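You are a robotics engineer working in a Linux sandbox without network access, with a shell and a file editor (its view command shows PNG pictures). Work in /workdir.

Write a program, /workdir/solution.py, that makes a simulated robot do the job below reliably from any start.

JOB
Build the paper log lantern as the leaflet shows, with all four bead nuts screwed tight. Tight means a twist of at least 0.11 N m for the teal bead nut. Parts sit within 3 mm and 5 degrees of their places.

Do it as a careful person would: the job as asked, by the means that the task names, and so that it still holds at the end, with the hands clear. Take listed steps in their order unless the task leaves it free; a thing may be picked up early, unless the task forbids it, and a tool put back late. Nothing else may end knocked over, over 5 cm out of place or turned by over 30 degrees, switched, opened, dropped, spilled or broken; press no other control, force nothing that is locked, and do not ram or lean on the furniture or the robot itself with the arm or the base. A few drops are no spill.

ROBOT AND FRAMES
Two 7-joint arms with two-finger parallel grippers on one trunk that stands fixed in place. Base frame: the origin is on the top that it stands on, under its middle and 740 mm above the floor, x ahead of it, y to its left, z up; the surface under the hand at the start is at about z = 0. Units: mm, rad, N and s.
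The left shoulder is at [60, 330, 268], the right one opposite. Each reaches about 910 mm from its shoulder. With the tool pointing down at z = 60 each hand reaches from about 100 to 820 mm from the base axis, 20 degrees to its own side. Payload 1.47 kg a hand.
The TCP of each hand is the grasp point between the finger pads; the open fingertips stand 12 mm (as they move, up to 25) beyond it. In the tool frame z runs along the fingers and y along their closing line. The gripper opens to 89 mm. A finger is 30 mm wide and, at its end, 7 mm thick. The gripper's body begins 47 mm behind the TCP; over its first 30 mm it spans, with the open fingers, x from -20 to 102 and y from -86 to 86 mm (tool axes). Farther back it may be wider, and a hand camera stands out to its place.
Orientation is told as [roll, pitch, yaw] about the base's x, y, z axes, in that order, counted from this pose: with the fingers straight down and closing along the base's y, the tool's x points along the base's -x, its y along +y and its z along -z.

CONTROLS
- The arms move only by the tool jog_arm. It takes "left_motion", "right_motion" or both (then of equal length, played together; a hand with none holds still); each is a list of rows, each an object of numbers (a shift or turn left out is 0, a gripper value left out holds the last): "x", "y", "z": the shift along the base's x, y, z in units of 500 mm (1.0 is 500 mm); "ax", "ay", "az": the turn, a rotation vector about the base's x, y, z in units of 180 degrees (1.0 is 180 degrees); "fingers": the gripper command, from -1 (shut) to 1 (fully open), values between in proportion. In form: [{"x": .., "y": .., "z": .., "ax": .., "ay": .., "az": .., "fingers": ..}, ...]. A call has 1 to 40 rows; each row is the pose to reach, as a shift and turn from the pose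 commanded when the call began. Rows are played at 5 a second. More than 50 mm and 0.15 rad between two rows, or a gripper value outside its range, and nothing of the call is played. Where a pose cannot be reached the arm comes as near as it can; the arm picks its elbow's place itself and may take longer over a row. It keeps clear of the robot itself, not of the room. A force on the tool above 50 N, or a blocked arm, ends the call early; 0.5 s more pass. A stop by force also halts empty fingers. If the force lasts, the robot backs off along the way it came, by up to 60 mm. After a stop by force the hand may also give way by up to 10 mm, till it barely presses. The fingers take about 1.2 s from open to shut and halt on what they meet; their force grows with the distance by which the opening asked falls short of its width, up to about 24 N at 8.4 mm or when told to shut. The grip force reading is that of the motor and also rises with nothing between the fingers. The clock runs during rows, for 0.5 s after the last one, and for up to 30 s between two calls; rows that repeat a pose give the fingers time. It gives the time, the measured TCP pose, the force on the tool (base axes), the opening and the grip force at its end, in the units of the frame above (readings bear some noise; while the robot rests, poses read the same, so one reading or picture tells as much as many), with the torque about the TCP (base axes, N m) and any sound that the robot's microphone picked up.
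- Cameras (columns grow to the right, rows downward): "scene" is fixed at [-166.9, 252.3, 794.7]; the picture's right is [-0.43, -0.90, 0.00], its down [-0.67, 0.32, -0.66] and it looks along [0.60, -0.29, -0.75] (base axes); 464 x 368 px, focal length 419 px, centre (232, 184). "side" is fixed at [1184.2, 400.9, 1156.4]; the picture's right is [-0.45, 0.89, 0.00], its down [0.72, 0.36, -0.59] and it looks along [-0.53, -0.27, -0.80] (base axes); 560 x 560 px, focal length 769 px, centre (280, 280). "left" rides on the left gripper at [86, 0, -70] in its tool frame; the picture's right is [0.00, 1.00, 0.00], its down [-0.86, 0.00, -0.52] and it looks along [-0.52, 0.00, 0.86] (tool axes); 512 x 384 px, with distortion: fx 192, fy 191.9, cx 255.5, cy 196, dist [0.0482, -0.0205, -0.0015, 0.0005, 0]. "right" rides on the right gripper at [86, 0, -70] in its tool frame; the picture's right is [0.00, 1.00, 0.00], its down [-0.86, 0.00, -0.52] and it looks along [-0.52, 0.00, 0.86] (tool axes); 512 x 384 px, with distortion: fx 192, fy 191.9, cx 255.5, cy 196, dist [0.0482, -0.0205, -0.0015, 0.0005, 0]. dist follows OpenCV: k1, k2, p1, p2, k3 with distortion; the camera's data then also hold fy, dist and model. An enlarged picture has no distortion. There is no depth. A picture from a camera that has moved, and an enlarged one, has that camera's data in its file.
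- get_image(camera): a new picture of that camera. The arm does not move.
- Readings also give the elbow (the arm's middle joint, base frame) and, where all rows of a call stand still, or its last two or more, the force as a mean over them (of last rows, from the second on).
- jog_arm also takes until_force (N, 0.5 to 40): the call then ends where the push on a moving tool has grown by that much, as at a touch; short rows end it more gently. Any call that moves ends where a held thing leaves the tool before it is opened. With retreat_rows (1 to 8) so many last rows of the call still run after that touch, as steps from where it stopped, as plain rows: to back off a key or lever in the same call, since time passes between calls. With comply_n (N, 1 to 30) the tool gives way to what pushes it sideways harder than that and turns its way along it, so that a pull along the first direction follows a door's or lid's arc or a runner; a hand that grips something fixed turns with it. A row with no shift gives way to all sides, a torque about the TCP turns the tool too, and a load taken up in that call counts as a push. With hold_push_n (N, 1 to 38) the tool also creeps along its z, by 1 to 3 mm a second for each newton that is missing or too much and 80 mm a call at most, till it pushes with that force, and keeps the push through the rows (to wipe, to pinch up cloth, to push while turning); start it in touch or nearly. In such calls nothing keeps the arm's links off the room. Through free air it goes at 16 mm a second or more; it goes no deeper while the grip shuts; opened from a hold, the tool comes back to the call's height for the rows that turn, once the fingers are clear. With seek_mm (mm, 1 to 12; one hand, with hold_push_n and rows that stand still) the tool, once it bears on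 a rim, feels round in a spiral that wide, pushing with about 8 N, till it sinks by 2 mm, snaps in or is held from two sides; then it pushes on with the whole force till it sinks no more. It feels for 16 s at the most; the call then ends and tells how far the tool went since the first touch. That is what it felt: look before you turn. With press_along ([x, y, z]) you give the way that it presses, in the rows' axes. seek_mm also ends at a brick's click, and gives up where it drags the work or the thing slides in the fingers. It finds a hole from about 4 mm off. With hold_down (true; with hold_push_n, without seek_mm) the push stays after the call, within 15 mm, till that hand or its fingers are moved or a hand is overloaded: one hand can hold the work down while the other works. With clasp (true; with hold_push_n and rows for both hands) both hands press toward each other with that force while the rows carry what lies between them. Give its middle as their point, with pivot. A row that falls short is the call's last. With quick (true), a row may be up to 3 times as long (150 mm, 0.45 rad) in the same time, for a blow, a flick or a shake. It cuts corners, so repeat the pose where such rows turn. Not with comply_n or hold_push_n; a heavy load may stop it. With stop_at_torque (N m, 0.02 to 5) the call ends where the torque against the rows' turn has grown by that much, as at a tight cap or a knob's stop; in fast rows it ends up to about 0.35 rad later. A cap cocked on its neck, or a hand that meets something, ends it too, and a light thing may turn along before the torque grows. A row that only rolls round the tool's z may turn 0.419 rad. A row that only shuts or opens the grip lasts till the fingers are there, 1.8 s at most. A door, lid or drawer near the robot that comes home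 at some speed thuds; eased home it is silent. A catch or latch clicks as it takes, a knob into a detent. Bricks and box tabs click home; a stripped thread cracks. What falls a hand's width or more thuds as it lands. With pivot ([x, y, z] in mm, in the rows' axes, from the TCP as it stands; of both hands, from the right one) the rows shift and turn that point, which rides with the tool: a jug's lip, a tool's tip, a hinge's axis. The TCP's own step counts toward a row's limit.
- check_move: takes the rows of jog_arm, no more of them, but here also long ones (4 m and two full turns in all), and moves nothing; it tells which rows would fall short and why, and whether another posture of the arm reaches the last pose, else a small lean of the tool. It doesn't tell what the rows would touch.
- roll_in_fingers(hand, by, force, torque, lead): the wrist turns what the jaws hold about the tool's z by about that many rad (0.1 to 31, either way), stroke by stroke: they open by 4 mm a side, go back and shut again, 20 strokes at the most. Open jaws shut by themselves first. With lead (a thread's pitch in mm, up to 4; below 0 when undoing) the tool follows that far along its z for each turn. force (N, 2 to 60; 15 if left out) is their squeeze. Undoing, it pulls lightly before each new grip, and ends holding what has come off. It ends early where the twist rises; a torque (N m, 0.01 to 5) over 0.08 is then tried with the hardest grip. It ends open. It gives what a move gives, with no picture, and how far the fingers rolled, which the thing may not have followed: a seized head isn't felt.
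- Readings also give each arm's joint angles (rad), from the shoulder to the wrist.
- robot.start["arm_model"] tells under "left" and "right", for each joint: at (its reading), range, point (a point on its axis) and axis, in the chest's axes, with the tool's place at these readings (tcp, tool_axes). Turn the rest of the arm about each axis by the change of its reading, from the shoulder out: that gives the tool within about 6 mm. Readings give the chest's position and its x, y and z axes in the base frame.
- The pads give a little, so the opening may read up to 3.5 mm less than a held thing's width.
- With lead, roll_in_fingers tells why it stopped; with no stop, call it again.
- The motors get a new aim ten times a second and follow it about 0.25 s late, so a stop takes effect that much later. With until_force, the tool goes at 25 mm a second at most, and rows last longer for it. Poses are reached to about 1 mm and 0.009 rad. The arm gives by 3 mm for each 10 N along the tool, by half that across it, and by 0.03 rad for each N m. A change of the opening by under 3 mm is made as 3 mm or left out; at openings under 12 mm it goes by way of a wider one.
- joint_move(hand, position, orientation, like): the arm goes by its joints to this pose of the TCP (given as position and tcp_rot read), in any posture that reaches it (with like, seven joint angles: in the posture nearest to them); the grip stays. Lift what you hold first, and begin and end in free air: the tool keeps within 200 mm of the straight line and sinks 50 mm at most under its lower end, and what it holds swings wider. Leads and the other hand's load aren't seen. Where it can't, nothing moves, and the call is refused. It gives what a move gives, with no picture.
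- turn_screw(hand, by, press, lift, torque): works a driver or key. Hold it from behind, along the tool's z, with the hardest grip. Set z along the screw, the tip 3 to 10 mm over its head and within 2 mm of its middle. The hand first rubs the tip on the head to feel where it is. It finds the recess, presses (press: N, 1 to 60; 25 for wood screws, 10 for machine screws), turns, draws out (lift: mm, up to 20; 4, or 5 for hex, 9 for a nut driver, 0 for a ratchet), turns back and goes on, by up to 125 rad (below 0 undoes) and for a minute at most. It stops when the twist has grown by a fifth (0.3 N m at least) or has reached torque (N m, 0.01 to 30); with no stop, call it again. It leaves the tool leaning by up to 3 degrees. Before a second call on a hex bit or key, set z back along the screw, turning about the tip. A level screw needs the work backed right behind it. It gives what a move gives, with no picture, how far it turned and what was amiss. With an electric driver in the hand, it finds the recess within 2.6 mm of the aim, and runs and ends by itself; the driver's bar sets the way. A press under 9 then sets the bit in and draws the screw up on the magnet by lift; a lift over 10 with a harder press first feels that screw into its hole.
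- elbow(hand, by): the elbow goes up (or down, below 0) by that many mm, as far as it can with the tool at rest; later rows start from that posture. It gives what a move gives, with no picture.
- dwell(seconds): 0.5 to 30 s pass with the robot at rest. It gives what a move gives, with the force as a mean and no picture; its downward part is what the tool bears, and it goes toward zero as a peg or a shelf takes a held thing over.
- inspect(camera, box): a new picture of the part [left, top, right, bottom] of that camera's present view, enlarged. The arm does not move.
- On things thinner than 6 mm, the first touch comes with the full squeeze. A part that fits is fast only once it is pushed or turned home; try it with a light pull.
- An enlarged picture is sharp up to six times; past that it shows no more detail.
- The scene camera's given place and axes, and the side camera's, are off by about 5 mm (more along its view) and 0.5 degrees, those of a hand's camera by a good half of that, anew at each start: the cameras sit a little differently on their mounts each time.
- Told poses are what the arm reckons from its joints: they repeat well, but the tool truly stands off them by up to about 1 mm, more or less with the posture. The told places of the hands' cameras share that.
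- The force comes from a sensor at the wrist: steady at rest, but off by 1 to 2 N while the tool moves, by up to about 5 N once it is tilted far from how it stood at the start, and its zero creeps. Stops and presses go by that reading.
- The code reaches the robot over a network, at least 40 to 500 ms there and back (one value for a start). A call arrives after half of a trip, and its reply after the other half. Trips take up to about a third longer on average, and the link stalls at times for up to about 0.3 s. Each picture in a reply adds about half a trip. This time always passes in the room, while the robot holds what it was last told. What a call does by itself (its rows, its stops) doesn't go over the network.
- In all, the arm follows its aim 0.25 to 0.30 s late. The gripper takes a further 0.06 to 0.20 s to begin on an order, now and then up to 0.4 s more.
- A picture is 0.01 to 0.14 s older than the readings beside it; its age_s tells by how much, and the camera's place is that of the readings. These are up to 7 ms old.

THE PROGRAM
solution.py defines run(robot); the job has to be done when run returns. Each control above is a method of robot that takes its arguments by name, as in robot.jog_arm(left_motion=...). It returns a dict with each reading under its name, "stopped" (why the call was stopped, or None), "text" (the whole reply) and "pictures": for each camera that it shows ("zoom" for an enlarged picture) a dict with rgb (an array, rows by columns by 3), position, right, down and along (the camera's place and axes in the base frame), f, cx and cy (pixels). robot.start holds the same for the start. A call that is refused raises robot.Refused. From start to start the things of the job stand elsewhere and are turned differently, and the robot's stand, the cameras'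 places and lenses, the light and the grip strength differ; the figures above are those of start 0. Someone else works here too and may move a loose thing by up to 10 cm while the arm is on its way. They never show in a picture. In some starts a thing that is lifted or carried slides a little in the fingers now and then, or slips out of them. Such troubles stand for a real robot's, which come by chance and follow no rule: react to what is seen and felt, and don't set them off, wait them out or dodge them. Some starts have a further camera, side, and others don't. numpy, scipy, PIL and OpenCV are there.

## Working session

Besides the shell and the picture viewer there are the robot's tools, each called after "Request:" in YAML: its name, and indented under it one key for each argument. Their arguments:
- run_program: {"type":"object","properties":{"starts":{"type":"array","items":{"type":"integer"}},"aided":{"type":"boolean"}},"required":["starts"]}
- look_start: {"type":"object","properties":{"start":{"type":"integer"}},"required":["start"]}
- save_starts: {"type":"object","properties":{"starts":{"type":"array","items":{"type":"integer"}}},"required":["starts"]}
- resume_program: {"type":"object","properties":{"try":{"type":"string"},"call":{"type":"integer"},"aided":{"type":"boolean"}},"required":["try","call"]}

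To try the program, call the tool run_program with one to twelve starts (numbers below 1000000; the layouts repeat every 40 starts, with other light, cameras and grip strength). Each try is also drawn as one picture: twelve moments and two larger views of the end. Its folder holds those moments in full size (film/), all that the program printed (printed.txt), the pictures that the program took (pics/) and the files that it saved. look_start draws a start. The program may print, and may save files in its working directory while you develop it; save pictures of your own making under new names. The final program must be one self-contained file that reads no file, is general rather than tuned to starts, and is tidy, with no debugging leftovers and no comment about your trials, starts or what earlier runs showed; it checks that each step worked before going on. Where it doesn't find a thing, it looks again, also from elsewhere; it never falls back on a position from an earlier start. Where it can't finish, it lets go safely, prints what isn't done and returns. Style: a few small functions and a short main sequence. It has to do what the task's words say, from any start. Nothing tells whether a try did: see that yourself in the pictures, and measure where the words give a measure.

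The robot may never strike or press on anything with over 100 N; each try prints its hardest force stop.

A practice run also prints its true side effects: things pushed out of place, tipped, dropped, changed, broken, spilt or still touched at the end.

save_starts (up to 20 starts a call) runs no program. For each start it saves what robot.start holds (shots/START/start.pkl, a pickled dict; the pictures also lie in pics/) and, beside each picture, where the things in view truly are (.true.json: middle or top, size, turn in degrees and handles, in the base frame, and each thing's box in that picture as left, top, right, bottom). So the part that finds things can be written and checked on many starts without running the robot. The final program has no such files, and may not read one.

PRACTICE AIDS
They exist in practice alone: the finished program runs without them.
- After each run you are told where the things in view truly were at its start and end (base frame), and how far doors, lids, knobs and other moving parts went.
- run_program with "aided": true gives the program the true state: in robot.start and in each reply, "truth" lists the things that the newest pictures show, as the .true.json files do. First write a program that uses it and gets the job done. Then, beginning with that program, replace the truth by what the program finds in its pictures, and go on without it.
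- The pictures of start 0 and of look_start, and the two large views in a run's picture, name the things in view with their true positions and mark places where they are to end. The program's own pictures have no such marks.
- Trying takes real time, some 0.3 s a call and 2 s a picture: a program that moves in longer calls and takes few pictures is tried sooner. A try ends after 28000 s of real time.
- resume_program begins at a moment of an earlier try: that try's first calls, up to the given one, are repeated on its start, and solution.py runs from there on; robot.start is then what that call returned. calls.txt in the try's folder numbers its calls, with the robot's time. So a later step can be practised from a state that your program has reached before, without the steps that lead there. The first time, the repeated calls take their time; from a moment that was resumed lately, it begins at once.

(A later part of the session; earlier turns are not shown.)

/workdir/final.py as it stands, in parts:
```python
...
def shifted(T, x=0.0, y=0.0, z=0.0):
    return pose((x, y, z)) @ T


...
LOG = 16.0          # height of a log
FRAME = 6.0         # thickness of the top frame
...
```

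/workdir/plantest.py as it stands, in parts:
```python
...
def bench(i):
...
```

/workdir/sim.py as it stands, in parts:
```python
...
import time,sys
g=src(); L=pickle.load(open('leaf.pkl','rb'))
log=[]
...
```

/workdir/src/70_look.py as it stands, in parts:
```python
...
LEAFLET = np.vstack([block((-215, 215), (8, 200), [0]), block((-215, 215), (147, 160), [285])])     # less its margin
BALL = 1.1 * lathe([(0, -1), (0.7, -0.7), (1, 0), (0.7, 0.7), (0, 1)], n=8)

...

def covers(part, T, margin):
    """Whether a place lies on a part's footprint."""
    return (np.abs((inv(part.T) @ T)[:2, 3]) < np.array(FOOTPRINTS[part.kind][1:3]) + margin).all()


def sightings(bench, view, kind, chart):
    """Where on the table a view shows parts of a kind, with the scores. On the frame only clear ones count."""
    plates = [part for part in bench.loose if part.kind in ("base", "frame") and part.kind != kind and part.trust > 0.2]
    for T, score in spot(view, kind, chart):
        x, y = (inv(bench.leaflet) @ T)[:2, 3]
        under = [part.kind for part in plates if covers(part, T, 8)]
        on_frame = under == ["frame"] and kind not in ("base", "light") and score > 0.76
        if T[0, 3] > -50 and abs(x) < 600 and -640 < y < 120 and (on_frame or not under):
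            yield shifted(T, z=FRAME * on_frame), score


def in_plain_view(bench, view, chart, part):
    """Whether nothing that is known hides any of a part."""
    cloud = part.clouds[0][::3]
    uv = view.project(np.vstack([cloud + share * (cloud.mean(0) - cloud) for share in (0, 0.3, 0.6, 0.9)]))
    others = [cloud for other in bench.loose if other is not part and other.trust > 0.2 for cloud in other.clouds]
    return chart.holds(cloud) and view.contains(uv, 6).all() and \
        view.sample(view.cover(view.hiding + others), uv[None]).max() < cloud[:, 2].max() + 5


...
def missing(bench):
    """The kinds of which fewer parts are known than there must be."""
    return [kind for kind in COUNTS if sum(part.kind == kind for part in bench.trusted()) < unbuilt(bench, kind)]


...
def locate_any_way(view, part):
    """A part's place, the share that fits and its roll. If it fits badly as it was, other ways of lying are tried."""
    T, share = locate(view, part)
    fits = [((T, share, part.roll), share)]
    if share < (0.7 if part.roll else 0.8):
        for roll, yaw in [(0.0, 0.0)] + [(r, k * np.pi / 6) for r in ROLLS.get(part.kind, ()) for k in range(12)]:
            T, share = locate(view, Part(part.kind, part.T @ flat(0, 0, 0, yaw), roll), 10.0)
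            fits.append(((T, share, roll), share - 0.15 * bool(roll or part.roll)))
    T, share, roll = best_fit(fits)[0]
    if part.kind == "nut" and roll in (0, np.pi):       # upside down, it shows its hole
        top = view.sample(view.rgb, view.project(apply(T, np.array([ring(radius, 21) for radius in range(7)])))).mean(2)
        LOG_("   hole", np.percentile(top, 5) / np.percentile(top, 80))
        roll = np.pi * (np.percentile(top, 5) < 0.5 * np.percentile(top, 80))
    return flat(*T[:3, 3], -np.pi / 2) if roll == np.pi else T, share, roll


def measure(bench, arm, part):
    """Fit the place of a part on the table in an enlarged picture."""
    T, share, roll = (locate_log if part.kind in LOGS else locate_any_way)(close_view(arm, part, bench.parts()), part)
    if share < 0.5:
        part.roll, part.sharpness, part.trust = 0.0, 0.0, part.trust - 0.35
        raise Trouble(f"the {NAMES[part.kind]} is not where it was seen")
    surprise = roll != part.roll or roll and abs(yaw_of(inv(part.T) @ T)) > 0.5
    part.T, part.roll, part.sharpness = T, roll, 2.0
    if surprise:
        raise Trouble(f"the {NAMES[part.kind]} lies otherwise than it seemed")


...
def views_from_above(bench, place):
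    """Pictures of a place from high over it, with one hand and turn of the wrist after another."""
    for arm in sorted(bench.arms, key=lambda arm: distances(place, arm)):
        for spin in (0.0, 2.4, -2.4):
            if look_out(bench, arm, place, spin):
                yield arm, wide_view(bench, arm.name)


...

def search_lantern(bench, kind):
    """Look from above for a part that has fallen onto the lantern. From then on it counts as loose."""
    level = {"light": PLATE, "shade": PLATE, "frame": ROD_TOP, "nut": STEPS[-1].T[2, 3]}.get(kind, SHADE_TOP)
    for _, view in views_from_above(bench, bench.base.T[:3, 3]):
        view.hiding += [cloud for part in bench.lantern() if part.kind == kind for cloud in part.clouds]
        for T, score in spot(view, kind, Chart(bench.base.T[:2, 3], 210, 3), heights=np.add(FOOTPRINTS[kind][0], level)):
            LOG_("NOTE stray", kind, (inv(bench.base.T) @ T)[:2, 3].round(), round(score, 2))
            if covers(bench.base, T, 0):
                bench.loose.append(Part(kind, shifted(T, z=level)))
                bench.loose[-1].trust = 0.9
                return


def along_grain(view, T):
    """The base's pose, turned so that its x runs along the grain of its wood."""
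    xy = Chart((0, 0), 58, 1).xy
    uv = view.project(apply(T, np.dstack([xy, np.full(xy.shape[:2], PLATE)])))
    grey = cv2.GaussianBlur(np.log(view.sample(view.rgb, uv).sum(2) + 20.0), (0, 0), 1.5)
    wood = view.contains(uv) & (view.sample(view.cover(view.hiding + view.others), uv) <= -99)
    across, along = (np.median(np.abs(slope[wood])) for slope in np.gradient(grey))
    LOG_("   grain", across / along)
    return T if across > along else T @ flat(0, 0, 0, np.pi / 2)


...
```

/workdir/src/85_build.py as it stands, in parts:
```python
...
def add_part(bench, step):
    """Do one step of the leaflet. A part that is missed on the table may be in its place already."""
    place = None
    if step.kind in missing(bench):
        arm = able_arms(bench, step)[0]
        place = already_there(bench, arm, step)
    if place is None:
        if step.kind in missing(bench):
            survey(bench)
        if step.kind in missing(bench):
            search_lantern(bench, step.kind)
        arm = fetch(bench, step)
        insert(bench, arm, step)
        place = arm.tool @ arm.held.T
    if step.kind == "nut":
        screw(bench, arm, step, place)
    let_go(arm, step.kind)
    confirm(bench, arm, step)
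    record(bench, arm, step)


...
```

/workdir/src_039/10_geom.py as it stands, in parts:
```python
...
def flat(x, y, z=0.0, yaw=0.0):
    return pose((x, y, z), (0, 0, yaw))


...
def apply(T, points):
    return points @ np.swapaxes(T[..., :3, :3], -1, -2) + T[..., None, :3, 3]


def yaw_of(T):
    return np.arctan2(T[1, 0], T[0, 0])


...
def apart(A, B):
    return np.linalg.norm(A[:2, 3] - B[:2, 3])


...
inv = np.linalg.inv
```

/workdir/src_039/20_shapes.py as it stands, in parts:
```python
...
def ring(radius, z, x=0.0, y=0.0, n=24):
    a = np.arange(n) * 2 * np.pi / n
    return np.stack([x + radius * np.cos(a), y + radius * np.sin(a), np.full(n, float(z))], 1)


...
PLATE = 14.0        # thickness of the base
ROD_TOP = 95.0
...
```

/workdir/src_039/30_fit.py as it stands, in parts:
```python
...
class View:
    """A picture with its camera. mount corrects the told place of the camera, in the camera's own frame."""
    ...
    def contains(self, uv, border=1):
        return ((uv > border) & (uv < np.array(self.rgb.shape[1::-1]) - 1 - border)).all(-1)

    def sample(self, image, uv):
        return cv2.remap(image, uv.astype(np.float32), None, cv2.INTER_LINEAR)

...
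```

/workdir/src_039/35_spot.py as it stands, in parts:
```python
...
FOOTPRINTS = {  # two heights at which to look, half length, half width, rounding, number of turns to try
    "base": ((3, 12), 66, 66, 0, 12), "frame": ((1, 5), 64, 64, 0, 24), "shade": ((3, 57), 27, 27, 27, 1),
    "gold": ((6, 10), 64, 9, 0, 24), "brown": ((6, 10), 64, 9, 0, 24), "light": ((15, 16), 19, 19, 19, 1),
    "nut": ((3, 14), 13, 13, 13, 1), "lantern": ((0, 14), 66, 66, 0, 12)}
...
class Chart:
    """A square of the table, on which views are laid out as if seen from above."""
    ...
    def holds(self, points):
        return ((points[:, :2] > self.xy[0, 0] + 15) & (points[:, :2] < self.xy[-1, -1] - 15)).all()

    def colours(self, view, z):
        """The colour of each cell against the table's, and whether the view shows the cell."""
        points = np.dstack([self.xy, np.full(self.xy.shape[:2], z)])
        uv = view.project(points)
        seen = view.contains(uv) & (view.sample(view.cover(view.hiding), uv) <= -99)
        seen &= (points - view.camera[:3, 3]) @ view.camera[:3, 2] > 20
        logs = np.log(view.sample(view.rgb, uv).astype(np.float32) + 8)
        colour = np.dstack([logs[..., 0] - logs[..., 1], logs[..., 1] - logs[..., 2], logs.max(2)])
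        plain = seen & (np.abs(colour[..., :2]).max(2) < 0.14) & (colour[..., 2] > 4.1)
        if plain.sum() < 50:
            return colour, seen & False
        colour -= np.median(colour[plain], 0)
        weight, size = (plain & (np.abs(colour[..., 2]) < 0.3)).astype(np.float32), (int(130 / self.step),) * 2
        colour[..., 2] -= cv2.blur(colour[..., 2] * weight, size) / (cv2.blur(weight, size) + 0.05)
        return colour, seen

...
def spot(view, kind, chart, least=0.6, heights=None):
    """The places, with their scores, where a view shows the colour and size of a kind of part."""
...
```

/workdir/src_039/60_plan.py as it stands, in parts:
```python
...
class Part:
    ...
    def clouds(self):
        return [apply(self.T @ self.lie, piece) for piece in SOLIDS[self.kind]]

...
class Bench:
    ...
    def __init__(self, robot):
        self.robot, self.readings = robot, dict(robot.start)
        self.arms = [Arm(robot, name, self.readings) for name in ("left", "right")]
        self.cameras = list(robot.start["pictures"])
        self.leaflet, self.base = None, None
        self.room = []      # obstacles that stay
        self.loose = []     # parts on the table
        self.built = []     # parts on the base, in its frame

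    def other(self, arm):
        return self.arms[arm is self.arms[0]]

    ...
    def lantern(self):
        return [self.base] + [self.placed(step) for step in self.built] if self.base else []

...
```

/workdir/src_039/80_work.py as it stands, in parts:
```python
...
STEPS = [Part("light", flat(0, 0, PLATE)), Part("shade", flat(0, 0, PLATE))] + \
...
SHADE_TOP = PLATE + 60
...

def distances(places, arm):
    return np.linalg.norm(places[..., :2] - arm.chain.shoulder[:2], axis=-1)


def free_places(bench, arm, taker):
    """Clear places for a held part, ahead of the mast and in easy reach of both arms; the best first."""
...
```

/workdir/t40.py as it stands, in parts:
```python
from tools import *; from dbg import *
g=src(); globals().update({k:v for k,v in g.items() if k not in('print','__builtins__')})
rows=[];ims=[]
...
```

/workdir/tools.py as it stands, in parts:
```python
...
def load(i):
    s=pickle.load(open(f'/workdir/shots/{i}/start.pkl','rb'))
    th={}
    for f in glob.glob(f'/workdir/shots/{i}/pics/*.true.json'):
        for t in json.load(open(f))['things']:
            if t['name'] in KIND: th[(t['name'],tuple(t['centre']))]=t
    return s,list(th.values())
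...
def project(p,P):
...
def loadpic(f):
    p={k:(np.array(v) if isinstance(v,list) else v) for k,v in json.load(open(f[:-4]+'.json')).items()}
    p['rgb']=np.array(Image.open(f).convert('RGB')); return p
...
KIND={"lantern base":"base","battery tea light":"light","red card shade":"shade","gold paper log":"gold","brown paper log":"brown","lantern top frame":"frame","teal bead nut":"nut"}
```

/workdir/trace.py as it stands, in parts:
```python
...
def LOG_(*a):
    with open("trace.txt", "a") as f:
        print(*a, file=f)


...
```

View /workdir/m.png

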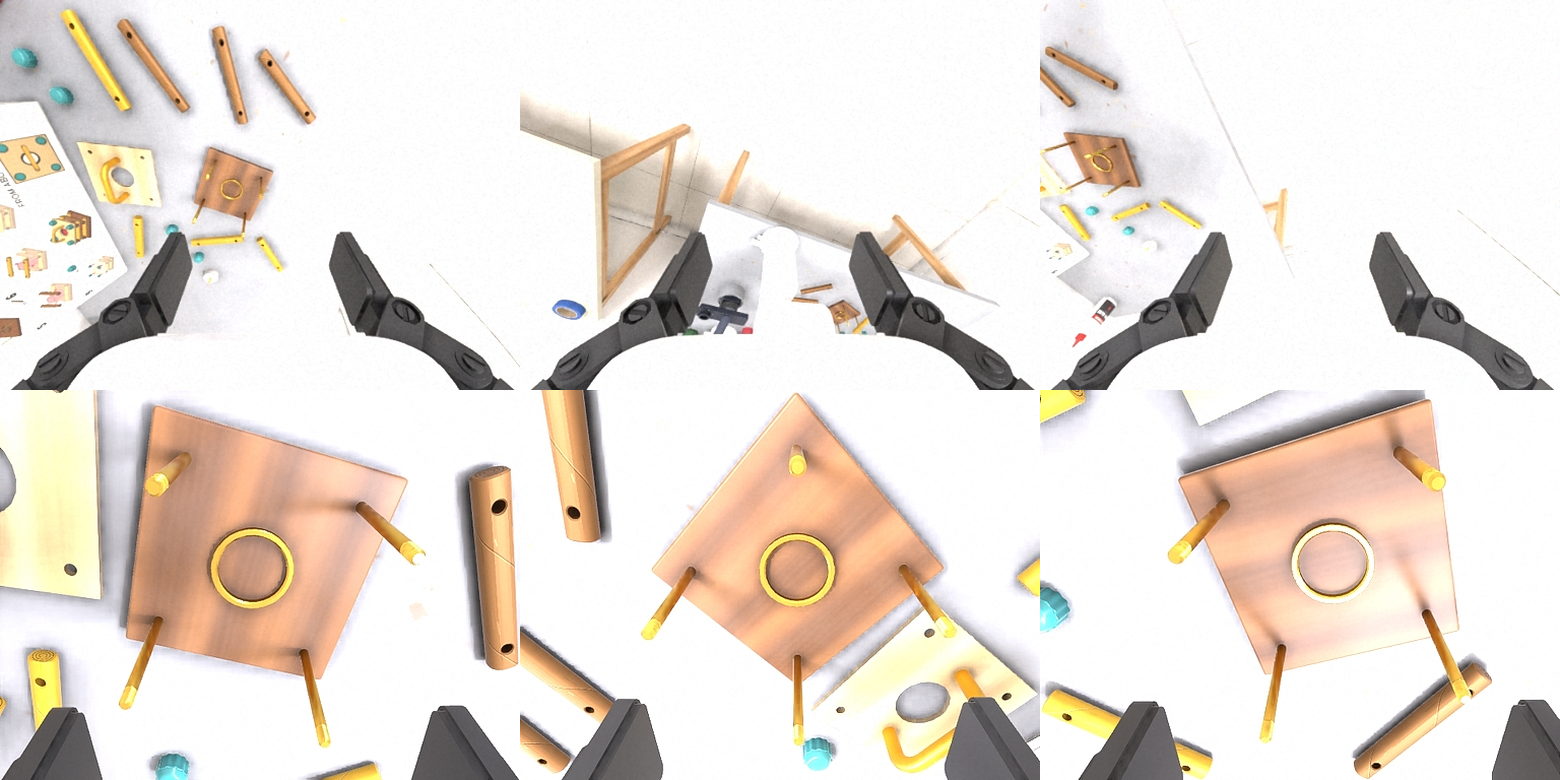

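```bash
cd /workdir && cp -r src src_040 && python - <<'E'
import re
p='src/35_spot.py'; s=open(p).read()
old=s[s.index("        logs = np.log(view.sample(view.rgb, uv)"):s.index("        colour -= np.median(colour[plain], 0)")]
new='''        logs = np.log(view.sample(view.rgb, uv).astype(np.float32) + 8)
        lit = seen & (logs.max(2) > 4.1)
        if lit.sum() < 100:
            return logs, seen & False
        logs -= np.median(logs[lit] - logs[lit][:, 1:2], 0)     # the camera's colour cast
        colour = np.dstack([logs[..., 0] - logs[..., 1], logs[..., 1] - logs[..., 2], logs.max(2)])
        plain = lit & (np.abs(colour[..., :2]).max(2) < 0.14)
'''
s=s.replace(old,new); open(p,'w').write(s)
E
cat > t42.py <<'E'
from tools import *; from dbg import *
import sys
g=src(); globals().update({k:v for k,v in g.items() if k not in('print','__builtins__')})
L=pickle.load(open('leaf.pkl','rb'))
for d,cam,lay,last in(('runs/023_start46','left',6,60),('runs/040_start1030','right',30,200),('shots/190','left',30,9),('runs/040_start1023','scene',23,13)):
    s,th=load(lay)
    for f in sorted(glob.glob(f'{d}/pics/*_{cam}.png')):
        if int(f.split('/')[-1][:3])>last: continue
        v=View(loadpic(f)); out=[]
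        for t in sorted(th,key=lambda t:KIND[t['name']]):
            c=np.array(t['centre'],float); uv=v.project(c[None])[0]; k=KIND[t['name']]
            if not v.contains(uv,25) or cam!='scene' and (uv[1]>290 or uv[1]>215 and abs(abs(uv[0]-255)-110)<70): continue
            sc=max([sc for T,sc in spot(v,k,Chart(c[:2],210,3),0.2) if np.hypot(*(T[:2,3]-c[:2]))<26]+[0])
            out.append(f'{k[:2]}{sc:.2f}'.replace('0.','.'))
        print(f[5:],' '.join(out))
E
python t42.py
```

```text
023_start46/pics/000_left.png ba.93 br.90 br.93 br.93 fr.70 go.85 go.75 nu.91
023_start46/pics/009_left.png br.90 br.00
023_start46/pics/015_left.png ba.86 br.94 go.76 go.94 go.85 nu.90
023_start46/pics/018_left.png go.77 go.92 go.87 nu.86
023_start46/pics/031_left.png 
023_start46/pics/035_left.png ba.88 br.95 br.94
023_start46/pics/038_left.png br.93 br.90
023_start46/pics/041_left.png fr.49 go.79 go.86 nu.90
040_start1030/pics/000_right.png ba.83 br.81 fr.97 go.81 nu.88
040_start1030/pics/002_right.png ba.83 br.81 fr.98 go.81 nu.88
040_start1030/pics/012_right.png ba.59 br.94 br.85 br.94 fr.90 nu.82 nu.80
040_start1030/pics/044_right.png go.62 li.00 nu.91
040_start1030/pics/045_right.png go.84 li.00 nu.92
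040_start1030/pics/063_right.png ba.30 br.71 br.76 br.75 fr.29 nu.67 nu.74
040_start1030/pics/070_right.png go.75 li.00 nu.91
040_start1030/pics/071_right.png go.65 li.00 nu.92
040_start1030/pics/088_right.png ba.58 br.90 br.83 br.94 fr.80 nu.87 nu.83
040_start1030/pics/094_right.png go.87 li.48 nu.90
040_start1030/pics/095_right.png go.85 li.00 nu.90
040_start1030/pics/111_right.png ba.41 br.89 br.89 br.93 fr.38 nu.81 nu.80
040_start1030/pics/117_right.png go.87 li.97 nu.92
040_start1030/pics/118_right.png go.59 li.00 nu.90
040_start1030/pics/134_right.png ba.57 br.90 br.83 br.94 fr.81 nu.81 nu.84
040_start1030/pics/140_right.png go.61 li.00 nu.91
040_start1030/pics/141_right.png go.51 li.00 nu.91
/190/pics/000_left.png ba.92 br.93 br.94 br.82 fr.93 go.74 go.83 nu.91 nu.91
040_start1023/pics/000_scene.png ba.93 br.86 br.94 br.00 br.92 fr.85 go.87 go.88 go.89 go.81 li.95 nu.91 nu.92 nu.84 nu.86 sh.97
040_start1023/pics/001_scene.png ba.93 br.87 br.93 br.00 br.93 fr.85 go.86 go.88 go.89 go.81 li.95 nu.91 nu.93 nu.85 nu.87 sh.97
040_start1023/pics/012_scene.png ba.94 br.88 br.64 br.00 br.92 fr.84 go.87 go.88 go.90 go.81 li.96 nu.91 nu.92 nu.00 nu.87 sh.97
```

```bash
cd /workdir && python - <<'E'
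def sub(p,a,b):
    s=open(p).read(); assert s.count(a)==1,(p,a,s.count(a)); open(p,'w').write(s.replace(a,b))
sub('src/70_look.py','''        if T[0, 3] > -50 and abs(x) < 600 and -640 < y < 120 and (on_frame or not under):
''','''        on_robot = T[0, 3] < -50 or min(distances(T[:3, 3], arm) for arm in bench.arms) < 95
        if abs(x) < 600 and -640 < y < 120 and not on_robot and (on_frame or not under):
''')
sub('src/70_look.py','''    """Whether nothing that is known hides any of a part."""
    cloud = part.clouds[0][::3]
    uv = view.project(np.vstack([cloud + share * (cloud.mean(0) - cloud) for share in (0, 0.3, 0.6, 0.9)]))
    others = [cloud for other in bench.loose if other is not part and other.trust > 0.2 for cloud in other.clouds]
    return chart.holds(cloud) and view.contains(uv, 6).all() and \\
''','''    """Whether neither glare nor anything that is known hides any of a part."""
    cloud = part.clouds[0][::3]
    uv = view.project(np.vstack([cloud + share * (cloud.mean(0) - cloud) for share in (0, 0.3, 0.6, 0.9)]))
    others = [cloud for other in bench.loose if other is not part and other.trust > 0.2 for cloud in other.clouds]
    glare = np.median(view.sample(view.rgb, view.project(ring(95, 0, *part.T[:2, 3]))[None]).max(2)) > 208
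    return not glare and chart.holds(cloud) and view.contains(uv, 6).all() and \\
''')
sub('src/70_look.py','''part.T @ flat(0, 0, 0, yaw), roll), 10.0)''','''part.T @ flat(0, 0, 0, yaw), roll), 10.0 if roll else 18.0)''')
sub('src/70_look.py','''    surprise = roll != part.roll or roll and abs(yaw_of(inv(part.T) @ T)) > 0.5
''','''    surprise = roll != part.roll or apart(part.T, T) > 12 or roll and abs(yaw_of(inv(part.T) @ T)) > 0.5
''')
sub('src/70_look.py','''    for _, view in views_from_above(bench, bench.base.T[:3, 3]):
        view.hiding += [cloud for part in bench.lantern() if part.kind == kind for cloud in part.clouds]
        for T, score in spot(view, kind, Chart(bench.base.T[:2, 3], 210, 3), heights=np.add(FOOTPRINTS[kind][0], level)):
''','''    chart = Chart(bench.base.T[:2, 3], 210, 3)
    for _, view in views_from_above(bench, bench.base.T[:3, 3]):
        view.hiding += [cloud for part in bench.lantern() if part.kind == kind for cloud in part.clouds]
        for T, _ in spot(view, kind, chart, heights=[level + z for z in FOOTPRINTS[kind][0]]):
''')
sub('src/70_look.py','round(), round(score, 2))','round(), round(_, 2))')
sub('src/60_plan.py','''self.cameras = list(robot.start["pictures"])''','''self.cameras = [name for name, picture in robot.start["pictures"].items() if picture["rgb"].std() > 8]''')
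sub('src/80_work.py','''def distances(places, arm):
    return np.linalg.norm(places[..., :2] - arm.chain.shoulder[:2], axis=-1)


''','')
sub('src/70_look.py','''def covers(part, T, margin):''','''def distances(places, arm):
    return np.linalg.norm(places[..., :2] - arm.chain.shoulder[:2], axis=-1)


def covers(part, T, margin):''')
E
cat > t43.py <<'E'
from tools import *; from dbg import *
g=src(); globals().update({k:v for k,v in g.items() if k not in('print','__builtins__')})
m=999
for i in range(40):
    s,th=load(i)
    for n in('left','right'):
        sh=np.array(s['arm_model'][n]['point'][0])+s['chest position']
        m=min([m]+[np.hypot(*(t['centre'][:2]-sh[:2])) for t in th])
print('nearest part to a shoulder',m)
for f in sorted(glob.glob('runs/040*/drop*.pkl')):
    D=pickle.load(open(f,'rb')); kind=D['kind']; B=D['base']; t=D['t']
    loc=t and apply(inv(B),np.array([t['centre']],float))[0].round()
    level={"light": PLATE, "shade": PLATE, "frame": ROD_TOP, "nut": STEPS[-1].T[2, 3]}.get(kind, SHADE_TOP); out=[]
    for w,z in D['views']:
        v=View.__new__(View); v.__dict__.update(w)
        v.hiding+=[c for p in STEPS[:D['built']] if p.kind==kind for c in Part(kind,B@p.T).clouds]
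        out.append([((inv(B)@T)[:2,3].round().tolist(),round(float(sc),2)) for T,sc in spot(v,kind,Chart(B[:2,3],210,3),heights=[level+z for z in FOOTPRINTS[kind][0]]) if covers(Part('base',B),T,0)])
    print(f[9:],kind,loc,t and t['tilt'],out)
E
python t43.py
```

```text
nearest part to a shoulder 106.36174124185821
start1020/drop0_6.pkl light [-49.  -8.  32.] 0 [[([-48.0, -8.0], 0.98)], [([-48.0, -5.0], 0.97)], [([-48.0, -8.0], 0.93), ([3.0, -3.0], 0.92)]]
start1021/drop2_7.pkl gold [ 5. 35. 23.] 90 [[([6.0, 45.0], 0.65)], [], []]
start1022/drop1_5.pkl shade [  8. -85.  45.] 2 [[], [], []]
start1023/drop4_5.pkl brown [-16.  93.  25.] 17 [[([1.0, 63.0], 0.73)], [([-35.0, 18.0], 0.64)], [([-33.0, 50.0], 0.66)]]
start1025/drop6_5.pkl gold [  38. -109.   14.] 86 [[], [], []]
start1025/drop7_3.pkl gold [-10. 109.   8.] 0 [[], [], []]
start1025/drop7_4.pkl gold [19. 88.  9.] 90 [[], [], []]
start1025/drop8_2.pkl brown [-37. -26.  68.] 88 [[], [], []]
start1027/drop2_7.pkl gold [71. 26. 22.] 49 [[([53.0, 43.0], 0.6)], [], []]
start1028/drop1_5.pkl shade [-10. -85.  35.] 105 [[], [], []]
start1029/drop4_5.pkl brown [-102.  -46.    8.] 180 [[], [], []]
start1029/drop5_4.pkl brown [ 32. -65.  33.] 23 [[([46.0, -27.0], 0.61)], [([25.0, -54.0], 0.76)], []]
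start1031/drop6_5.pkl gold [ 4. 80.  8.] 0 [[], [], []]
```

```bash
cd /workdir && python - <<'E'
def sub(p,a,b):
    s=open(p).read(); assert s.count(a)==1,(p,a,s.count(a)); open(p,'w').write(s.replace(a,b))
s=open('src/70_look.py').read()
old=s[s.index('def search_lantern'):s.index('def along_grain')]
new='''def search_lantern(bench, kind):
    """Look from above for a part that has fallen onto the lantern. From then on it counts as loose."""
    chart, base = Chart(bench.base.T[:2, 3], 210, 3), bench.base
    for _, view in views_from_above(bench, base.T[:3, 3]):
        view.hiding += [cloud for part in bench.lantern() if part.kind == kind for cloud in part.clouds]
        for T, _ in spot(view, kind, chart, heights=[LEDGES[kind] + z for z in FOOTPRINTS[kind][0]]):
            LOG_("NOTE stray", kind, (inv(bench.base.T) @ T)[:2, 3].round(), round(_, 2))
            if covers(base, T, 0) and (kind != "light" or apart(T, base.T) > 8):    # the ring looks much like it
                bench.loose.append(Part(kind, shifted(T, z=LEDGES[kind])))
                bench.loose[-1].trust = 0.9
                return


'''
sub('src/70_look.py',old,new)
sub('src/70_look.py','''BALL = 1.1''','''LEDGES = {"light": PLATE, "frame": ROD_TOP, "nut": PLATE + 4 * LOG + FRAME}     # where a fallen part can come to rest
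BALL = 1.1''')
sub('src/85_build.py','''        if step.kind in missing(bench):
            search_lantern''','''        if step.kind in missing(bench) and step.kind in LEDGES:
            search_lantern''')
E
./build.sh; ./final.sh; awk 'length>120' final.py; python t40.py; cat t29.py | head -30
```

```text
461 27
0 150 234 213
150 180 182 180
180 200 32 30
200 215 9 9
215 230 2 1
230 245 1 1
245 256 1 0
from sim import *
import sim
from multiprocessing import Pool
def one(i):
    s,th=load(i); f=Fake(s); b=f.b=Bench(f); f.get_image=lambda camera:s; t0=time.time()
    sc=[]; g['LOG_']=lambda *a: (sc.append(a[1]) if a[0]=='leaflet' else log.append(a) if a[0] in('FETCH','TROUBLE') else None)
    try: find_room(b)
    except Trouble as e: return f'{i} {e} {sc}'
    d=inv(L[i%40])@b.leaflet
    ph=[(p.kind,round(float(p.trust),1),(inv(b.leaflet)@p.T)[:2,3].round().tolist()) for p in b.loose if min([np.linalg.norm(p.T[:2,3]-t['centre'][:2]) for t in th if KIND[t['name']]==p.kind],default=99)>=30]
    out=f'{i} leaf {sc[0]:.1f} {d[:2,3].round()} {np.degrees(yaw_of(d)):.0f} ph {ph} trusted {len(b.trusted())}'
    L[i]=b.leaflet
    b,ok,old,miss=simulate(i)
    seq=''.join((a[2][0].upper() if a[4]>1 else a[2][0]) for a in log if a[0]=='FETCH')
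    return out+f" {'OK' if ok else 'FAIL at %d'%len(b.built)} {seq} {miss} {sorted({str(a[1:]) for a in log if a[0]!='FETCH'})[:3]} {time.time()-t0:.0f}s"
if __name__=='__main__':
    for r in Pool(2).imap(one,eval(sys.argv[1])): print(r,flush=True)
```

```bash
cd /workdir && (nohup python t29.py 'list(range(2000,2040))+[190]' > t29.out 2>&1 &)
```

```text
(no output)
```

Request:
run_program:
  starts: [46,1030,190,1023,2038,156,2009,2033,2022]
  aided: true

```text
start 46: the program ran to its end; ended at 1490 s after 742 calls; force stops 0; side effects: none; picture: runs/043_start46/film.png
truly, at the start (base frame, mm): lantern base middle [477.0, 58.0, 48.0], turned -22.0 degrees; battery tea light middle [759.0, -22.0, 18.0], turned -134.0 degrees; red card shade middle [160.0, -265.0, 30.0], turned 165.0 degrees; gold paper log middle [268.0, -127.0, 8.0], turned 18.0 degrees; gold paper log middle [626.0, 11.0, 8.0], turned 96.0 degrees; brown paper log middle [299.0, 164.0, 8.0], turned 43.0 degrees; brown paper log middle [287.0, 73.0, 8.0], turned 14.0 degrees; gold paper log middle [615.0, -178.0, 8.0], turned -15.0 degrees; gold paper log middle [678.0, 145.0, 8.0], turned -153.0 degrees; brown paper log middle [274.0, -41.0, 8.0], turned 31.0 degrees; brown paper log middle [123.0, 134.0, 8.0], turned -94.0 degrees; lantern top frame middle [455.0, -161.0, 30.0], turned -6.0 degrees; teal bead nut middle [686.0, -45.0, 11.0], turned 179.0 degrees; teal bead nut middle [592.0, -94.0, 11.0], turned -93.0 degrees; teal bead nut middle [309.0, -205.0, 11.0], turned -30.0 degrees; teal bead nut middle [258.0, -238.0, 11.0], turned 131.0 degrees
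truly, at the end (base frame, mm): lantern base middle [466.0, 61.0, 48.0], turned -29.0 degrees; battery tea light middle [466.0, 60.0, 32.0], turned -147.0 degrees; red card shade middle [465.0, 61.0, 44.0], turned -165.0 degrees; gold paper log middle [443.0, 20.0, 22.0], turned -29.0 degrees; gold paper log middle [489.0, 102.0, 54.0], turned 151.0 degrees; brown paper log middle [424.0, 84.0, 38.0], turned 61.0 degrees; brown paper log middle [507.0, 37.0, 70.0], turned 60.0 degrees; gold paper log middle [443.0, 20.0, 54.0], turned -30.0 degrees; gold paper log middle [489.0, 102.0, 22.0], turned 150.0 degrees; brown paper log middle [507.0, 38.0, 38.0], turned 60.0 degrees; brown paper log middle [425.0, 84.0, 70.0], turned -120.0 degrees; lantern top frame middle [466.0, 60.0, 108.0], turned -29.0 degrees; teal bead nut middle [530.0, 79.0, 95.0], turned -160.0 degrees; teal bead nut middle [402.0, 43.0, 95.0], turned 26.0 degrees; teal bead nut middle [484.0, -3.0, 95.0], turned 93.0 degrees; teal bead nut middle [448.0, 125.0, 95.0], turned 149.0 degrees
the lantern is built

start 1030: the program ran to its end; ended at 1284 s after 731 calls; force stops 0; side effects: none; picture: runs/043_start1030/film.png
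truly, at the start (base frame, mm): lantern base middle [469.0, 18.0, 48.0], turned 174.0 degrees; battery tea light middle [828.0, -43.0, 18.0], turned 139.0 degrees; red card shade middle [176.0, -77.0, 30.0], turned 124.0 degrees; gold paper log middle [655.0, -179.0, 8.0], turned -26.0 degrees; gold paper log middle [616.0, -112.0, 8.0], turned 178.0 degrees; brown paper log middle [103.0, 36.0, 8.0], turned 87.0 degrees; brown paper log middle [289.0, 119.0, 8.0], turned -105.0 degrees; gold paper log middle [665.0, 95.0, 8.0], turned 123.0 degrees; gold paper log middle [784.0, 74.0, 8.0], turned 72.0 degrees; brown paper log middle [457.0, 164.0, 8.0], turned -150.0 degrees; brown paper log middle [211.0, 126.0, 8.0], turned -112.0 degrees; lantern top frame middle [442.0, -135.0, 30.0], turned 180.0 degrees; teal bead nut middle [769.0, -37.0, 11.0], turned -65.0 degrees; teal bead nut middle [652.0, -19.0, 11.0], turned -10.0 degrees; teal bead nut middle [345.0, -105.0, 11.0], turned 91.0 degrees; teal bead nut middle [255.0, -143.0, 11.0], turned 26.0 degrees
truly, at the end (base frame, mm): lantern base middle [472.0, 16.0, 48.0], turned 166.0 degrees; battery tea light middle [472.0, 16.0, 32.0], turned 96.0 degrees; red card shade middle [473.0, 16.0, 44.0], turned 169.0 degrees; gold paper log middle [483.0, 61.0, 22.0], turned -14.0 degrees; gold paper log middle [461.0, -30.0, 54.0], turned 166.0 degrees; brown paper log middle [517.0, 4.0, 70.0], turned 76.0 degrees; brown paper log middle [427.0, 27.0, 38.0], turned -104.0 degrees; gold paper log middle [461.0, -30.0, 22.0], turned 166.0 degrees; gold paper log middle [484.0, 61.0, 54.0], turned -14.0 degrees; brown paper log middle [426.0, 28.0, 70.0], turned -104.0 degrees; brown paper log middle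 [517.0, 4.0, 38.0], turned -104.0 degrees; lantern top frame middle [472.0, 15.0, 108.0], turned 166.0 degrees; teal bead nut middle [438.0, 73.0, 95.0], turned -7.0 degrees; teal bead nut middle [415.0, -18.0, 95.0], turned -10.0 degrees; teal bead nut middle [506.0, -41.0, 95.0], turned 88.0 degrees; teal bead nut middle [529.0, 50.0, 95.0], turned 45.0 degrees
the lantern is built

start 190: the program ran to its end; ended at 1462 s after 808 calls; force stops 0; side effects: none; picture: runs/043_start190/film.png
truly, at the start (base frame, mm): lantern base middle [469.0, 18.0, 48.0], turned 174.0 degrees; battery tea light middle [828.0, -43.0, 18.0], turned 139.0 degrees; red card shade middle [176.0, -77.0, 30.0], turned 124.0 degrees; gold paper log middle [655.0, -179.0, 8.0], turned -26.0 degrees; gold paper log middle [616.0, -112.0, 8.0], turned 178.0 degrees; brown paper log middle [103.0, 36.0, 8.0], turned 87.0 degrees; brown paper log middle [289.0, 119.0, 8.0], turned -105.0 degrees; gold paper log middle [665.0, 95.0, 8.0], turned 123.0 degrees; gold paper log middle [784.0, 74.0, 8.0], turned 72.0 degrees; brown paper log middle [457.0, 164.0, 8.0], turned -150.0 degrees; brown paper log middle [211.0, 126.0, 8.0], turned -112.0 degrees; lantern top frame middle [442.0, -135.0, 30.0], turned 180.0 degrees; teal bead nut middle [769.0, -37.0, 11.0], turned -65.0 degrees; teal bead nut middle [652.0, -19.0, 11.0], turned -10.0 degrees; teal bead nut middle [345.0, -105.0, 11.0], turned 91.0 degrees; teal bead nut middle [255.0, -143.0, 11.0], turned 26.0 degrees
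truly, at the end (base frame, mm): lantern base middle [468.0, 21.0, 48.0], turned 167.0 degrees; battery tea light middle [468.0, 21.0, 32.0], turned 81.0 degrees; red card shade middle [469.0, 21.0, 44.0], turned 171.0 degrees; gold paper log middle [479.0, 67.0, 22.0], turned -13.0 degrees; gold paper log middle [458.0, -24.0, 54.0], turned 166.0 degrees; brown paper log middle [423.0, 31.0, 70.0], turned 76.0 degrees; brown paper log middle [513.0, 10.0, 70.0], turned -103.0 degrees; gold paper log middle [458.0, -25.0, 22.0], turned 167.0 degrees; gold paper log middle [479.0, 67.0, 54.0], turned -13.0 degrees; brown paper log middle [514.0, 10.0, 38.0], turned -103.0 degrees; brown paper log middle [423.0, 31.0, 38.0], turned -103.0 degrees; lantern top frame middle [468.0, 21.0, 108.0], turned 167.0 degrees; teal bead nut middle [433.0, 78.0, 95.0], turned 1.0 degrees; teal bead nut middle [411.0, -14.0, 95.0], turned 77.0 degrees; teal bead nut middle [525.0, 56.0, 95.0], turned 42.0 degrees; teal bead nut middle [503.0, -36.0, 95.0], turned 98.0 degrees
trouble: the hand did not get to its place (stopped in row 8 (right hand): the held thing left the tool; the commanded pose is now the measured one)
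trouble: the hand did not get to its place (stopped in row 5 (right hand): the held thing left the tool; the commanded pose is now the measured one)
trouble: the hand did not get to its place (stopped in row 5 (right hand): the held thing left the tool; the commanded pose is now the measured one)
the lantern is built

start 1023: the program ran to its end; ended at 1410 s after 727 calls; force stops 0; side effects: none; picture: runs/043_start1023/film.png
truly, at the start (base frame, mm): lantern base middle [226.0, 263.0, 48.0], turned -89.0 degrees; battery tea light middle [335.0, 428.0, 18.0], turned -52.0 degrees; red card shade middle [516.0, -40.0, 30.0], turned 106.0 degrees; gold paper log middle [180.0, 405.0, 8.0], turned -36.0 degrees; gold paper log middle [443.0, 355.0, 8.0], turned -5.0 degrees; brown paper log middle [287.0, 150.0, 8.0], turned 8.0 degrees; brown paper log middle [275.0, 91.0, 8.0], turned 1.0 degrees; gold paper log middle [459.0, 611.0, 8.0], turned -167.0 degrees; gold paper log middle [251.0, 542.0, 8.0], turned 109.0 degrees; brown paper log middle [120.0, 162.0, 8.0], turned 88.0 degrees; brown paper log middle [374.0, 31.0, 8.0], turned 82.0 degrees; lantern top frame middle [444.0, 252.0, 30.0], turned -94.0 degrees; teal bead nut middle [444.0, 410.0, 11.0], turned 15.0 degrees; teal bead nut middle [450.0, 478.0, 11.0], turned 23.0 degrees; teal bead nut middle [339.0, -156.0, 11.0], turned -168.0 degrees; teal bead nut middle [340.0, -90.0, 11.0], turned 44.0 degrees
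truly, at the end (base frame, mm): lantern base middle [244.0, -20.0, 48.0], turned -135.0 degrees; battery tea light middle [244.0, -21.0, 32.0], turned -127.0 degrees; red card shade middle [244.0, -21.0, 44.0], turned 61.0 degrees; gold paper log middle [277.0, -53.0, 54.0], turned 45.0 degrees; gold paper log middle [210.0, 13.0, 54.0], turned -135.0 degrees; brown paper log middle [211.0, -53.0, 70.0], turned -45.0 degrees; brown paper log middle [277.0, 13.0, 38.0], turned 135.0 degrees; gold paper log middle [211.0, 13.0, 22.0], turned 45.0 degrees; gold paper log middle [278.0, -54.0, 22.0], turned 45.0 degrees; brown paper log middle [277.0, 13.0, 70.0], turned 135.0 degrees; brown paper log middle [212.0, -53.0, 38.0], turned -45.0 degrees; lantern top frame middle [244.0, -20.0, 108.0], turned -135.0 degrees; teal bead nut middle [244.0, 46.0, 95.0], turned 22.0 degrees; teal bead nut middle [245.0, -87.0, 95.0], turned -128.0 degrees; teal bead nut middle [178.0, -21.0, 95.0], turned 154.0 degrees; teal bead nut middle [311.0, -20.0, 95.0], turned 34.0 degrees
the lantern is built

start 2038: the program ran to its end; ended at 1269 s after 755 calls; force stops 0; side effects: none; picture: runs/043_start2038/film.png
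truly, at the start (base frame, mm): lantern base middle [298.0, -267.0, 48.0], turned -45.0 degrees; battery tea light middle [125.0, 102.0, 18.0], turned 41.0 degrees; red card shade middle [487.0, -229.0, 30.0], turned 41.0 degrees; gold paper log middle [170.0, -190.0, 8.0], turned -131.0 degrees; gold paper log middle [318.0, -80.0, 8.0], turned 45.0 degrees; brown paper log middle [231.0, -478.0, 8.0], turned -69.0 degrees; brown paper log middle [622.0, -295.0, 8.0], turned -166.0 degrees; gold paper log middle [188.0, -48.0, 8.0], turned 35.0 degrees; gold paper log middle [310.0, 40.0, 8.0], turned 117.0 degrees; brown paper log middle [541.0, -388.0, 8.0], turned -31.0 degrees; brown paper log middle [414.0, -425.0, 8.0], turned -77.0 degrees; lantern top frame middle [410.0, -131.0, 30.0], turned -38.0 degrees; teal bead nut middle [281.0, -61.0, 11.0], turned -37.0 degrees; teal bead nut middle [186.0, 41.0, 11.0], turned -20.0 degrees; teal bead nut middle [568.0, -567.0, 11.0], turned -41.0 degrees; teal bead nut middle [448.0, -570.0, 11.0], turned 110.0 degrees
truly, at the end (base frame, mm): lantern base middle [397.0, -719.0, 48.0], turned -119.0 degrees; battery tea light middle [397.0, -719.0, 32.0], turned -63.0 degrees; red card shade middle [398.0, -719.0, 44.0], turned -17.0 degrees; gold paper log middle [438.0, -741.0, 54.0], turned 61.0 degrees; gold paper log middle [355.0, -696.0, 54.0], turned -119.0 degrees; brown paper log middle [419.0, -677.0, 70.0], turned -29.0 degrees; brown paper log middle [419.0, -677.0, 38.0], turned 151.0 degrees; gold paper log middle [438.0, -742.0, 22.0], turned -119.0 degrees; gold paper log middle [356.0, -695.0, 22.0], turned 61.0 degrees; brown paper log middle [375.0, -759.0, 70.0], turned -29.0 degrees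; brown paper log middle [374.0, -760.0, 38.0], turned -29.0 degrees; lantern top frame middle [397.0, -719.0, 108.0], turned -119.0 degrees; teal bead nut middle [461.0, -700.0, 95.0], turned 180.0 degrees; teal bead nut middle [378.0, -655.0, 95.0], turned -22.0 degrees; teal bead nut middle [333.0, -737.0, 95.0], turned -129.0 degrees; teal bead nut middle [416.0, -782.0, 95.0], turned 109.0 degrees
the lantern is built

start 156: the program ran to its end; ended at 1400 s after 722 calls; force stops 0; side effects: none; picture: runs/043_start156/film.png
truly, at the start (base frame, mm): lantern base middle [458.0, 124.0, 48.0], turned 23.0 degrees; battery tea light middle [595.0, -136.0, 18.0], turned 129.0 degrees; red card shade middle [379.0, -182.0, 30.0], turned -61.0 degrees; gold paper log middle [574.0, 70.0, 8.0], turned -91.0 degrees; gold paper log middle [663.0, -31.0, 8.0], turned 142.0 degrees; brown paper log middle [288.0, 118.0, 8.0], turned -107.0 degrees; brown paper log middle [107.0, -190.0, 8.0], turned -73.0 degrees; gold paper log middle [806.0, 5.0, 8.0], turned -82.0 degrees; gold paper log middle [659.0, 218.0, 8.0], turned -15.0 degrees; brown paper log middle [272.0, -64.0, 8.0], turned 7.0 degrees; brown paper log middle [213.0, 191.0, 8.0], turned 90.0 degrees; lantern top frame middle [458.0, -52.0, 30.0], turned -172.0 degrees; teal bead nut middle [706.0, -115.0, 11.0], turned -132.0 degrees; teal bead nut middle [670.0, -197.0, 11.0], turned 0.0 degrees; teal bead nut middle [537.0, -158.0, 11.0], turned 98.0 degrees; teal bead nut middle [208.0, 88.0, 11.0], turned -4.0 degrees
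truly, at the end (base frame, mm): lantern base middle [451.0, 126.0, 48.0], turned 20.0 degrees; red card shade middle [451.0, 126.0, 44.0], turned -26.0 degrees; gold paper log middle [467.0, 82.0, 22.0], turned 21.0 degrees; gold paper log middle [435.0, 170.0, 22.0], turned -160.0 degrees; brown paper log middle [407.0, 110.0, 38.0], turned -69.0 degrees; brown paper log middle [495.0, 142.0, 70.0], turned -70.0 degrees; gold paper log middle [467.0, 82.0, 54.0], turned -160.0 degrees; gold paper log middle [434.0, 171.0, 54.0], turned 20.0 degrees; brown paper log middle [407.0, 110.0, 70.0], turned 110.0 degrees; brown paper log middle [495.0, 142.0, 38.0], turned 111.0 degrees; lantern top frame middle [451.0, 127.0, 108.0], turned -160.0 degrees; teal bead nut middle [390.0, 154.0, 95.0], turned -129.0 degrees; teal bead nut middle [423.0, 66.0, 95.0], turned 76.0 degrees; teal bead nut middle [478.0, 187.0, 95.0], turned -52.0 degrees; teal bead nut middle [511.0, 99.0, 95.0], turned -49.0 degrees; leaflet middle [464.0, -357.0, 133.0], turned -178.0 degrees
trouble: the hand did not get to its place (stopped in row 10 (right hand): the held thing left the tool; the commanded pose is now the measured one)
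the lantern is built

start 2009: the program ran to its end; ended at 1231 s after 739 calls; force stops 0; side effects: none; picture: runs/043_start2009/film.png
truly, at the start (base frame, mm): lantern base middle [321.0, 267.0, 48.0], turned -136.0 degrees; battery tea light middle [520.0, 463.0, 18.0], turned -21.0 degrees; red card shade middle [121.0, -53.0, 30.0], turned 67.0 degrees; gold paper log middle [400.0, 342.0, 8.0], turned -43.0 degrees; gold paper log middle [416.0, 390.0, 8.0], turned -46.0 degrees; brown paper log middle [196.0, 137.0, 8.0], turned -51.0 degrees; brown paper log middle [247.0, -83.0, 8.0], turned -127.0 degrees; gold paper log middle [432.0, 457.0, 8.0], turned 132.0 degrees; gold paper log middle [544.0, 205.0, 8.0], turned -88.0 degrees; brown paper log middle [251.0, 398.0, 8.0], turned -122.0 degrees; brown paper log middle [41.0, 155.0, 8.0], turned -163.0 degrees; lantern top frame middle [433.0, 119.0, 30.0], turned -36.0 degrees; teal bead nut middle [584.0, 299.0, 11.0], turned -71.0 degrees; teal bead nut middle [494.0, 296.0, 11.0], turned -160.0 degrees; teal bead nut middle [333.0, 60.0, 11.0], turned -69.0 degrees; teal bead nut middle [202.0, 20.0, 11.0], turned 123.0 degrees
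truly, at the end (base frame, mm): lantern base middle [303.0, 265.0, 48.0], turned -150.0 degrees; battery tea light middle [304.0, 265.0, 32.0], turned -79.0 degrees; red card shade middle [304.0, 265.0, 44.0], turned 98.0 degrees; gold paper log middle [327.0, 224.0, 22.0], turned -149.0 degrees; gold paper log middle [279.0, 305.0, 54.0], turned -150.0 degrees; brown paper log middle [344.0, 288.0, 38.0], turned -59.0 degrees; brown paper log middle [262.0, 241.0, 38.0], turned -60.0 degrees; gold paper log middle [327.0, 224.0, 54.0], turned 30.0 degrees; gold paper log middle [280.0, 306.0, 22.0], turned -150.0 degrees; brown paper log middle [343.0, 289.0, 70.0], turned 120.0 degrees; brown paper log middle [263.0, 242.0, 70.0], turned 120.0 degrees; lantern top frame middle [303.0, 266.0, 108.0], turned 30.0 degrees; teal bead nut middle [286.0, 200.0, 95.0], turned -125.0 degrees; teal bead nut middle [368.0, 248.0, 95.0], turned -96.0 degrees; teal bead nut middle [320.0, 329.0, 95.0], turned -45.0 degrees; teal bead nut middle [239.0, 282.0, 95.0], turned 90.0 degrees
trouble: the fingers did not shut on the gold log
the lantern is built

start 2033: the program ran to its end; ended at 1505 s after 765 calls; force stops 0; side effects: none; picture: runs/043_start2033/film.png
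truly, at the start (base frame, mm): lantern base middle [234.0, 333.0, 48.0], turned -44.0 degrees; battery tea light middle [274.0, 518.0, 18.0], turned -23.0 degrees; red card shade middle [267.0, -59.0, 30.0], turned 79.0 degrees; gold paper log middle [459.0, 352.0, 8.0], turned 142.0 degrees; gold paper log middle [607.0, 419.0, 8.0], turned -115.0 degrees; brown paper log middle [243.0, 157.0, 8.0], turned -36.0 degrees; brown paper log middle [156.0, 158.0, 8.0], turned -30.0 degrees; gold paper log middle [658.0, 297.0, 8.0], turned 64.0 degrees; gold paper log middle [536.0, 232.0, 8.0], turned 93.0 degrees; brown paper log middle [94.0, 138.0, 8.0], turned -52.0 degrees; brown paper log middle [61.0, 60.0, 8.0], turned 150.0 degrees; lantern top frame middle [414.0, 152.0, 30.0], turned -135.0 degrees; teal bead nut middle [312.0, 227.0, 11.0], turned 82.0 degrees; teal bead nut middle [395.0, 22.0, 11.0], turned -122.0 degrees; teal bead nut middle [327.0, 28.0, 11.0], turned -134.0 degrees; teal bead nut middle [91.0, -59.0, 11.0], turned -86.0 degrees
truly, at the end (base frame, mm): lantern base middle [480.0, 507.0, 48.0], turned -35.0 degrees; battery tea light middle [480.0, 507.0, 32.0], turned -73.0 degrees; red card shade middle [480.0, 507.0, 44.0], turned 163.0 degrees; gold paper log middle [506.0, 545.0, 54.0], turned 145.0 degrees; gold paper log middle [453.0, 468.0, 22.0], turned -35.0 degrees; brown paper log middle [519.0, 480.0, 38.0], turned 55.0 degrees; brown paper log middle [442.0, 534.0, 38.0], turned 55.0 degrees; gold paper log middle [453.0, 468.0, 54.0], turned 145.0 degrees; gold paper log middle [507.0, 545.0, 22.0], turned 145.0 degrees; brown paper log middle [517.0, 479.0, 70.0], turned 55.0 degrees; brown paper log middle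 [441.0, 533.0, 70.0], turned -126.0 degrees; lantern top frame middle [479.0, 506.0, 108.0], turned -35.0 degrees; teal bead nut middle [468.0, 572.0, 95.0], turned 74.0 degrees; teal bead nut middle [545.0, 518.0, 95.0], turned -126.0 degrees; teal bead nut middle [414.0, 495.0, 95.0], turned -126.0 degrees; teal bead nut middle [491.0, 441.0, 95.0], turned 47.0 degrees
the lantern is built

start 2022: the program ran to its end; ended at 1208 s after 687 calls; force stops 0; side effects: none; picture: runs/043_start2022/film.png
truly, at the start (base frame, mm): lantern base middle [468.0, 46.0, 48.0], turned 85.0 degrees; battery tea light middle [714.0, -118.0, 18.0], turned -98.0 degrees; red card shade middle [235.0, 51.0, 30.0], turned 91.0 degrees; gold paper log middle [578.0, 17.0, 8.0], turned -90.0 degrees; gold paper log middle [628.0, 18.0, 8.0], turned -90.0 degrees; brown paper log middle [184.0, 167.0, 8.0], turned -127.0 degrees; brown paper log middle [334.0, 132.0, 8.0], turned 57.0 degrees; gold paper log middle [690.0, 82.0, 8.0], turned -95.0 degrees; gold paper log middle [797.0, 133.0, 8.0], turned -129.0 degrees; brown paper log middle [273.0, -115.0, 8.0], turned 162.0 degrees; brown paper log middle [81.0, -15.0, 8.0], turned 81.0 degrees; lantern top frame middle [436.0, -143.0, 30.0], turned 164.0 degrees; teal bead nut middle [546.0, -109.0, 11.0], turned 96.0 degrees; teal bead nut middle [782.0, 22.0, 11.0], turned 128.0 degrees; teal bead nut middle [158.0, -95.0, 11.0], turned -3.0 degrees; teal bead nut middle [160.0, 23.0, 11.0], turned 156.0 degrees
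truly, at the end (base frame, mm): lantern base middle [465.0, 48.0, 48.0], turned 73.0 degrees; battery tea light middle [465.0, 48.0, 32.0], turned -86.0 degrees; red card shade middle [465.0, 48.0, 44.0], turned 59.0 degrees; gold paper log middle [509.0, 35.0, 22.0], turned -107.0 degrees; gold paper log middle [420.0, 63.0, 22.0], turned -107.0 degrees; brown paper log middle [452.0, 4.0, 38.0], turned 163.0 degrees; brown paper log middle [479.0, 93.0, 38.0], turned -17.0 degrees; gold paper log middle [420.0, 62.0, 54.0], turned -107.0 degrees; gold paper log middle [509.0, 34.0, 54.0], turned -107.0 degrees; brown paper log middle [451.0, 4.0, 70.0], turned 163.0 degrees; brown paper log middle [478.0, 93.0, 70.0], turned 163.0 degrees; lantern top frame middle [465.0, 49.0, 108.0], turned -107.0 degrees; teal bead nut middle [496.0, -10.0, 95.0], turned 22.0 degrees; teal bead nut middle [524.0, 79.0, 95.0], turned 113.0 degrees; teal bead nut middle [434.0, 107.0, 95.0], turned 27.0 degrees; teal bead nut middle [406.0, 17.0, 95.0], turned 141.0 degrees
the lantern is built
```

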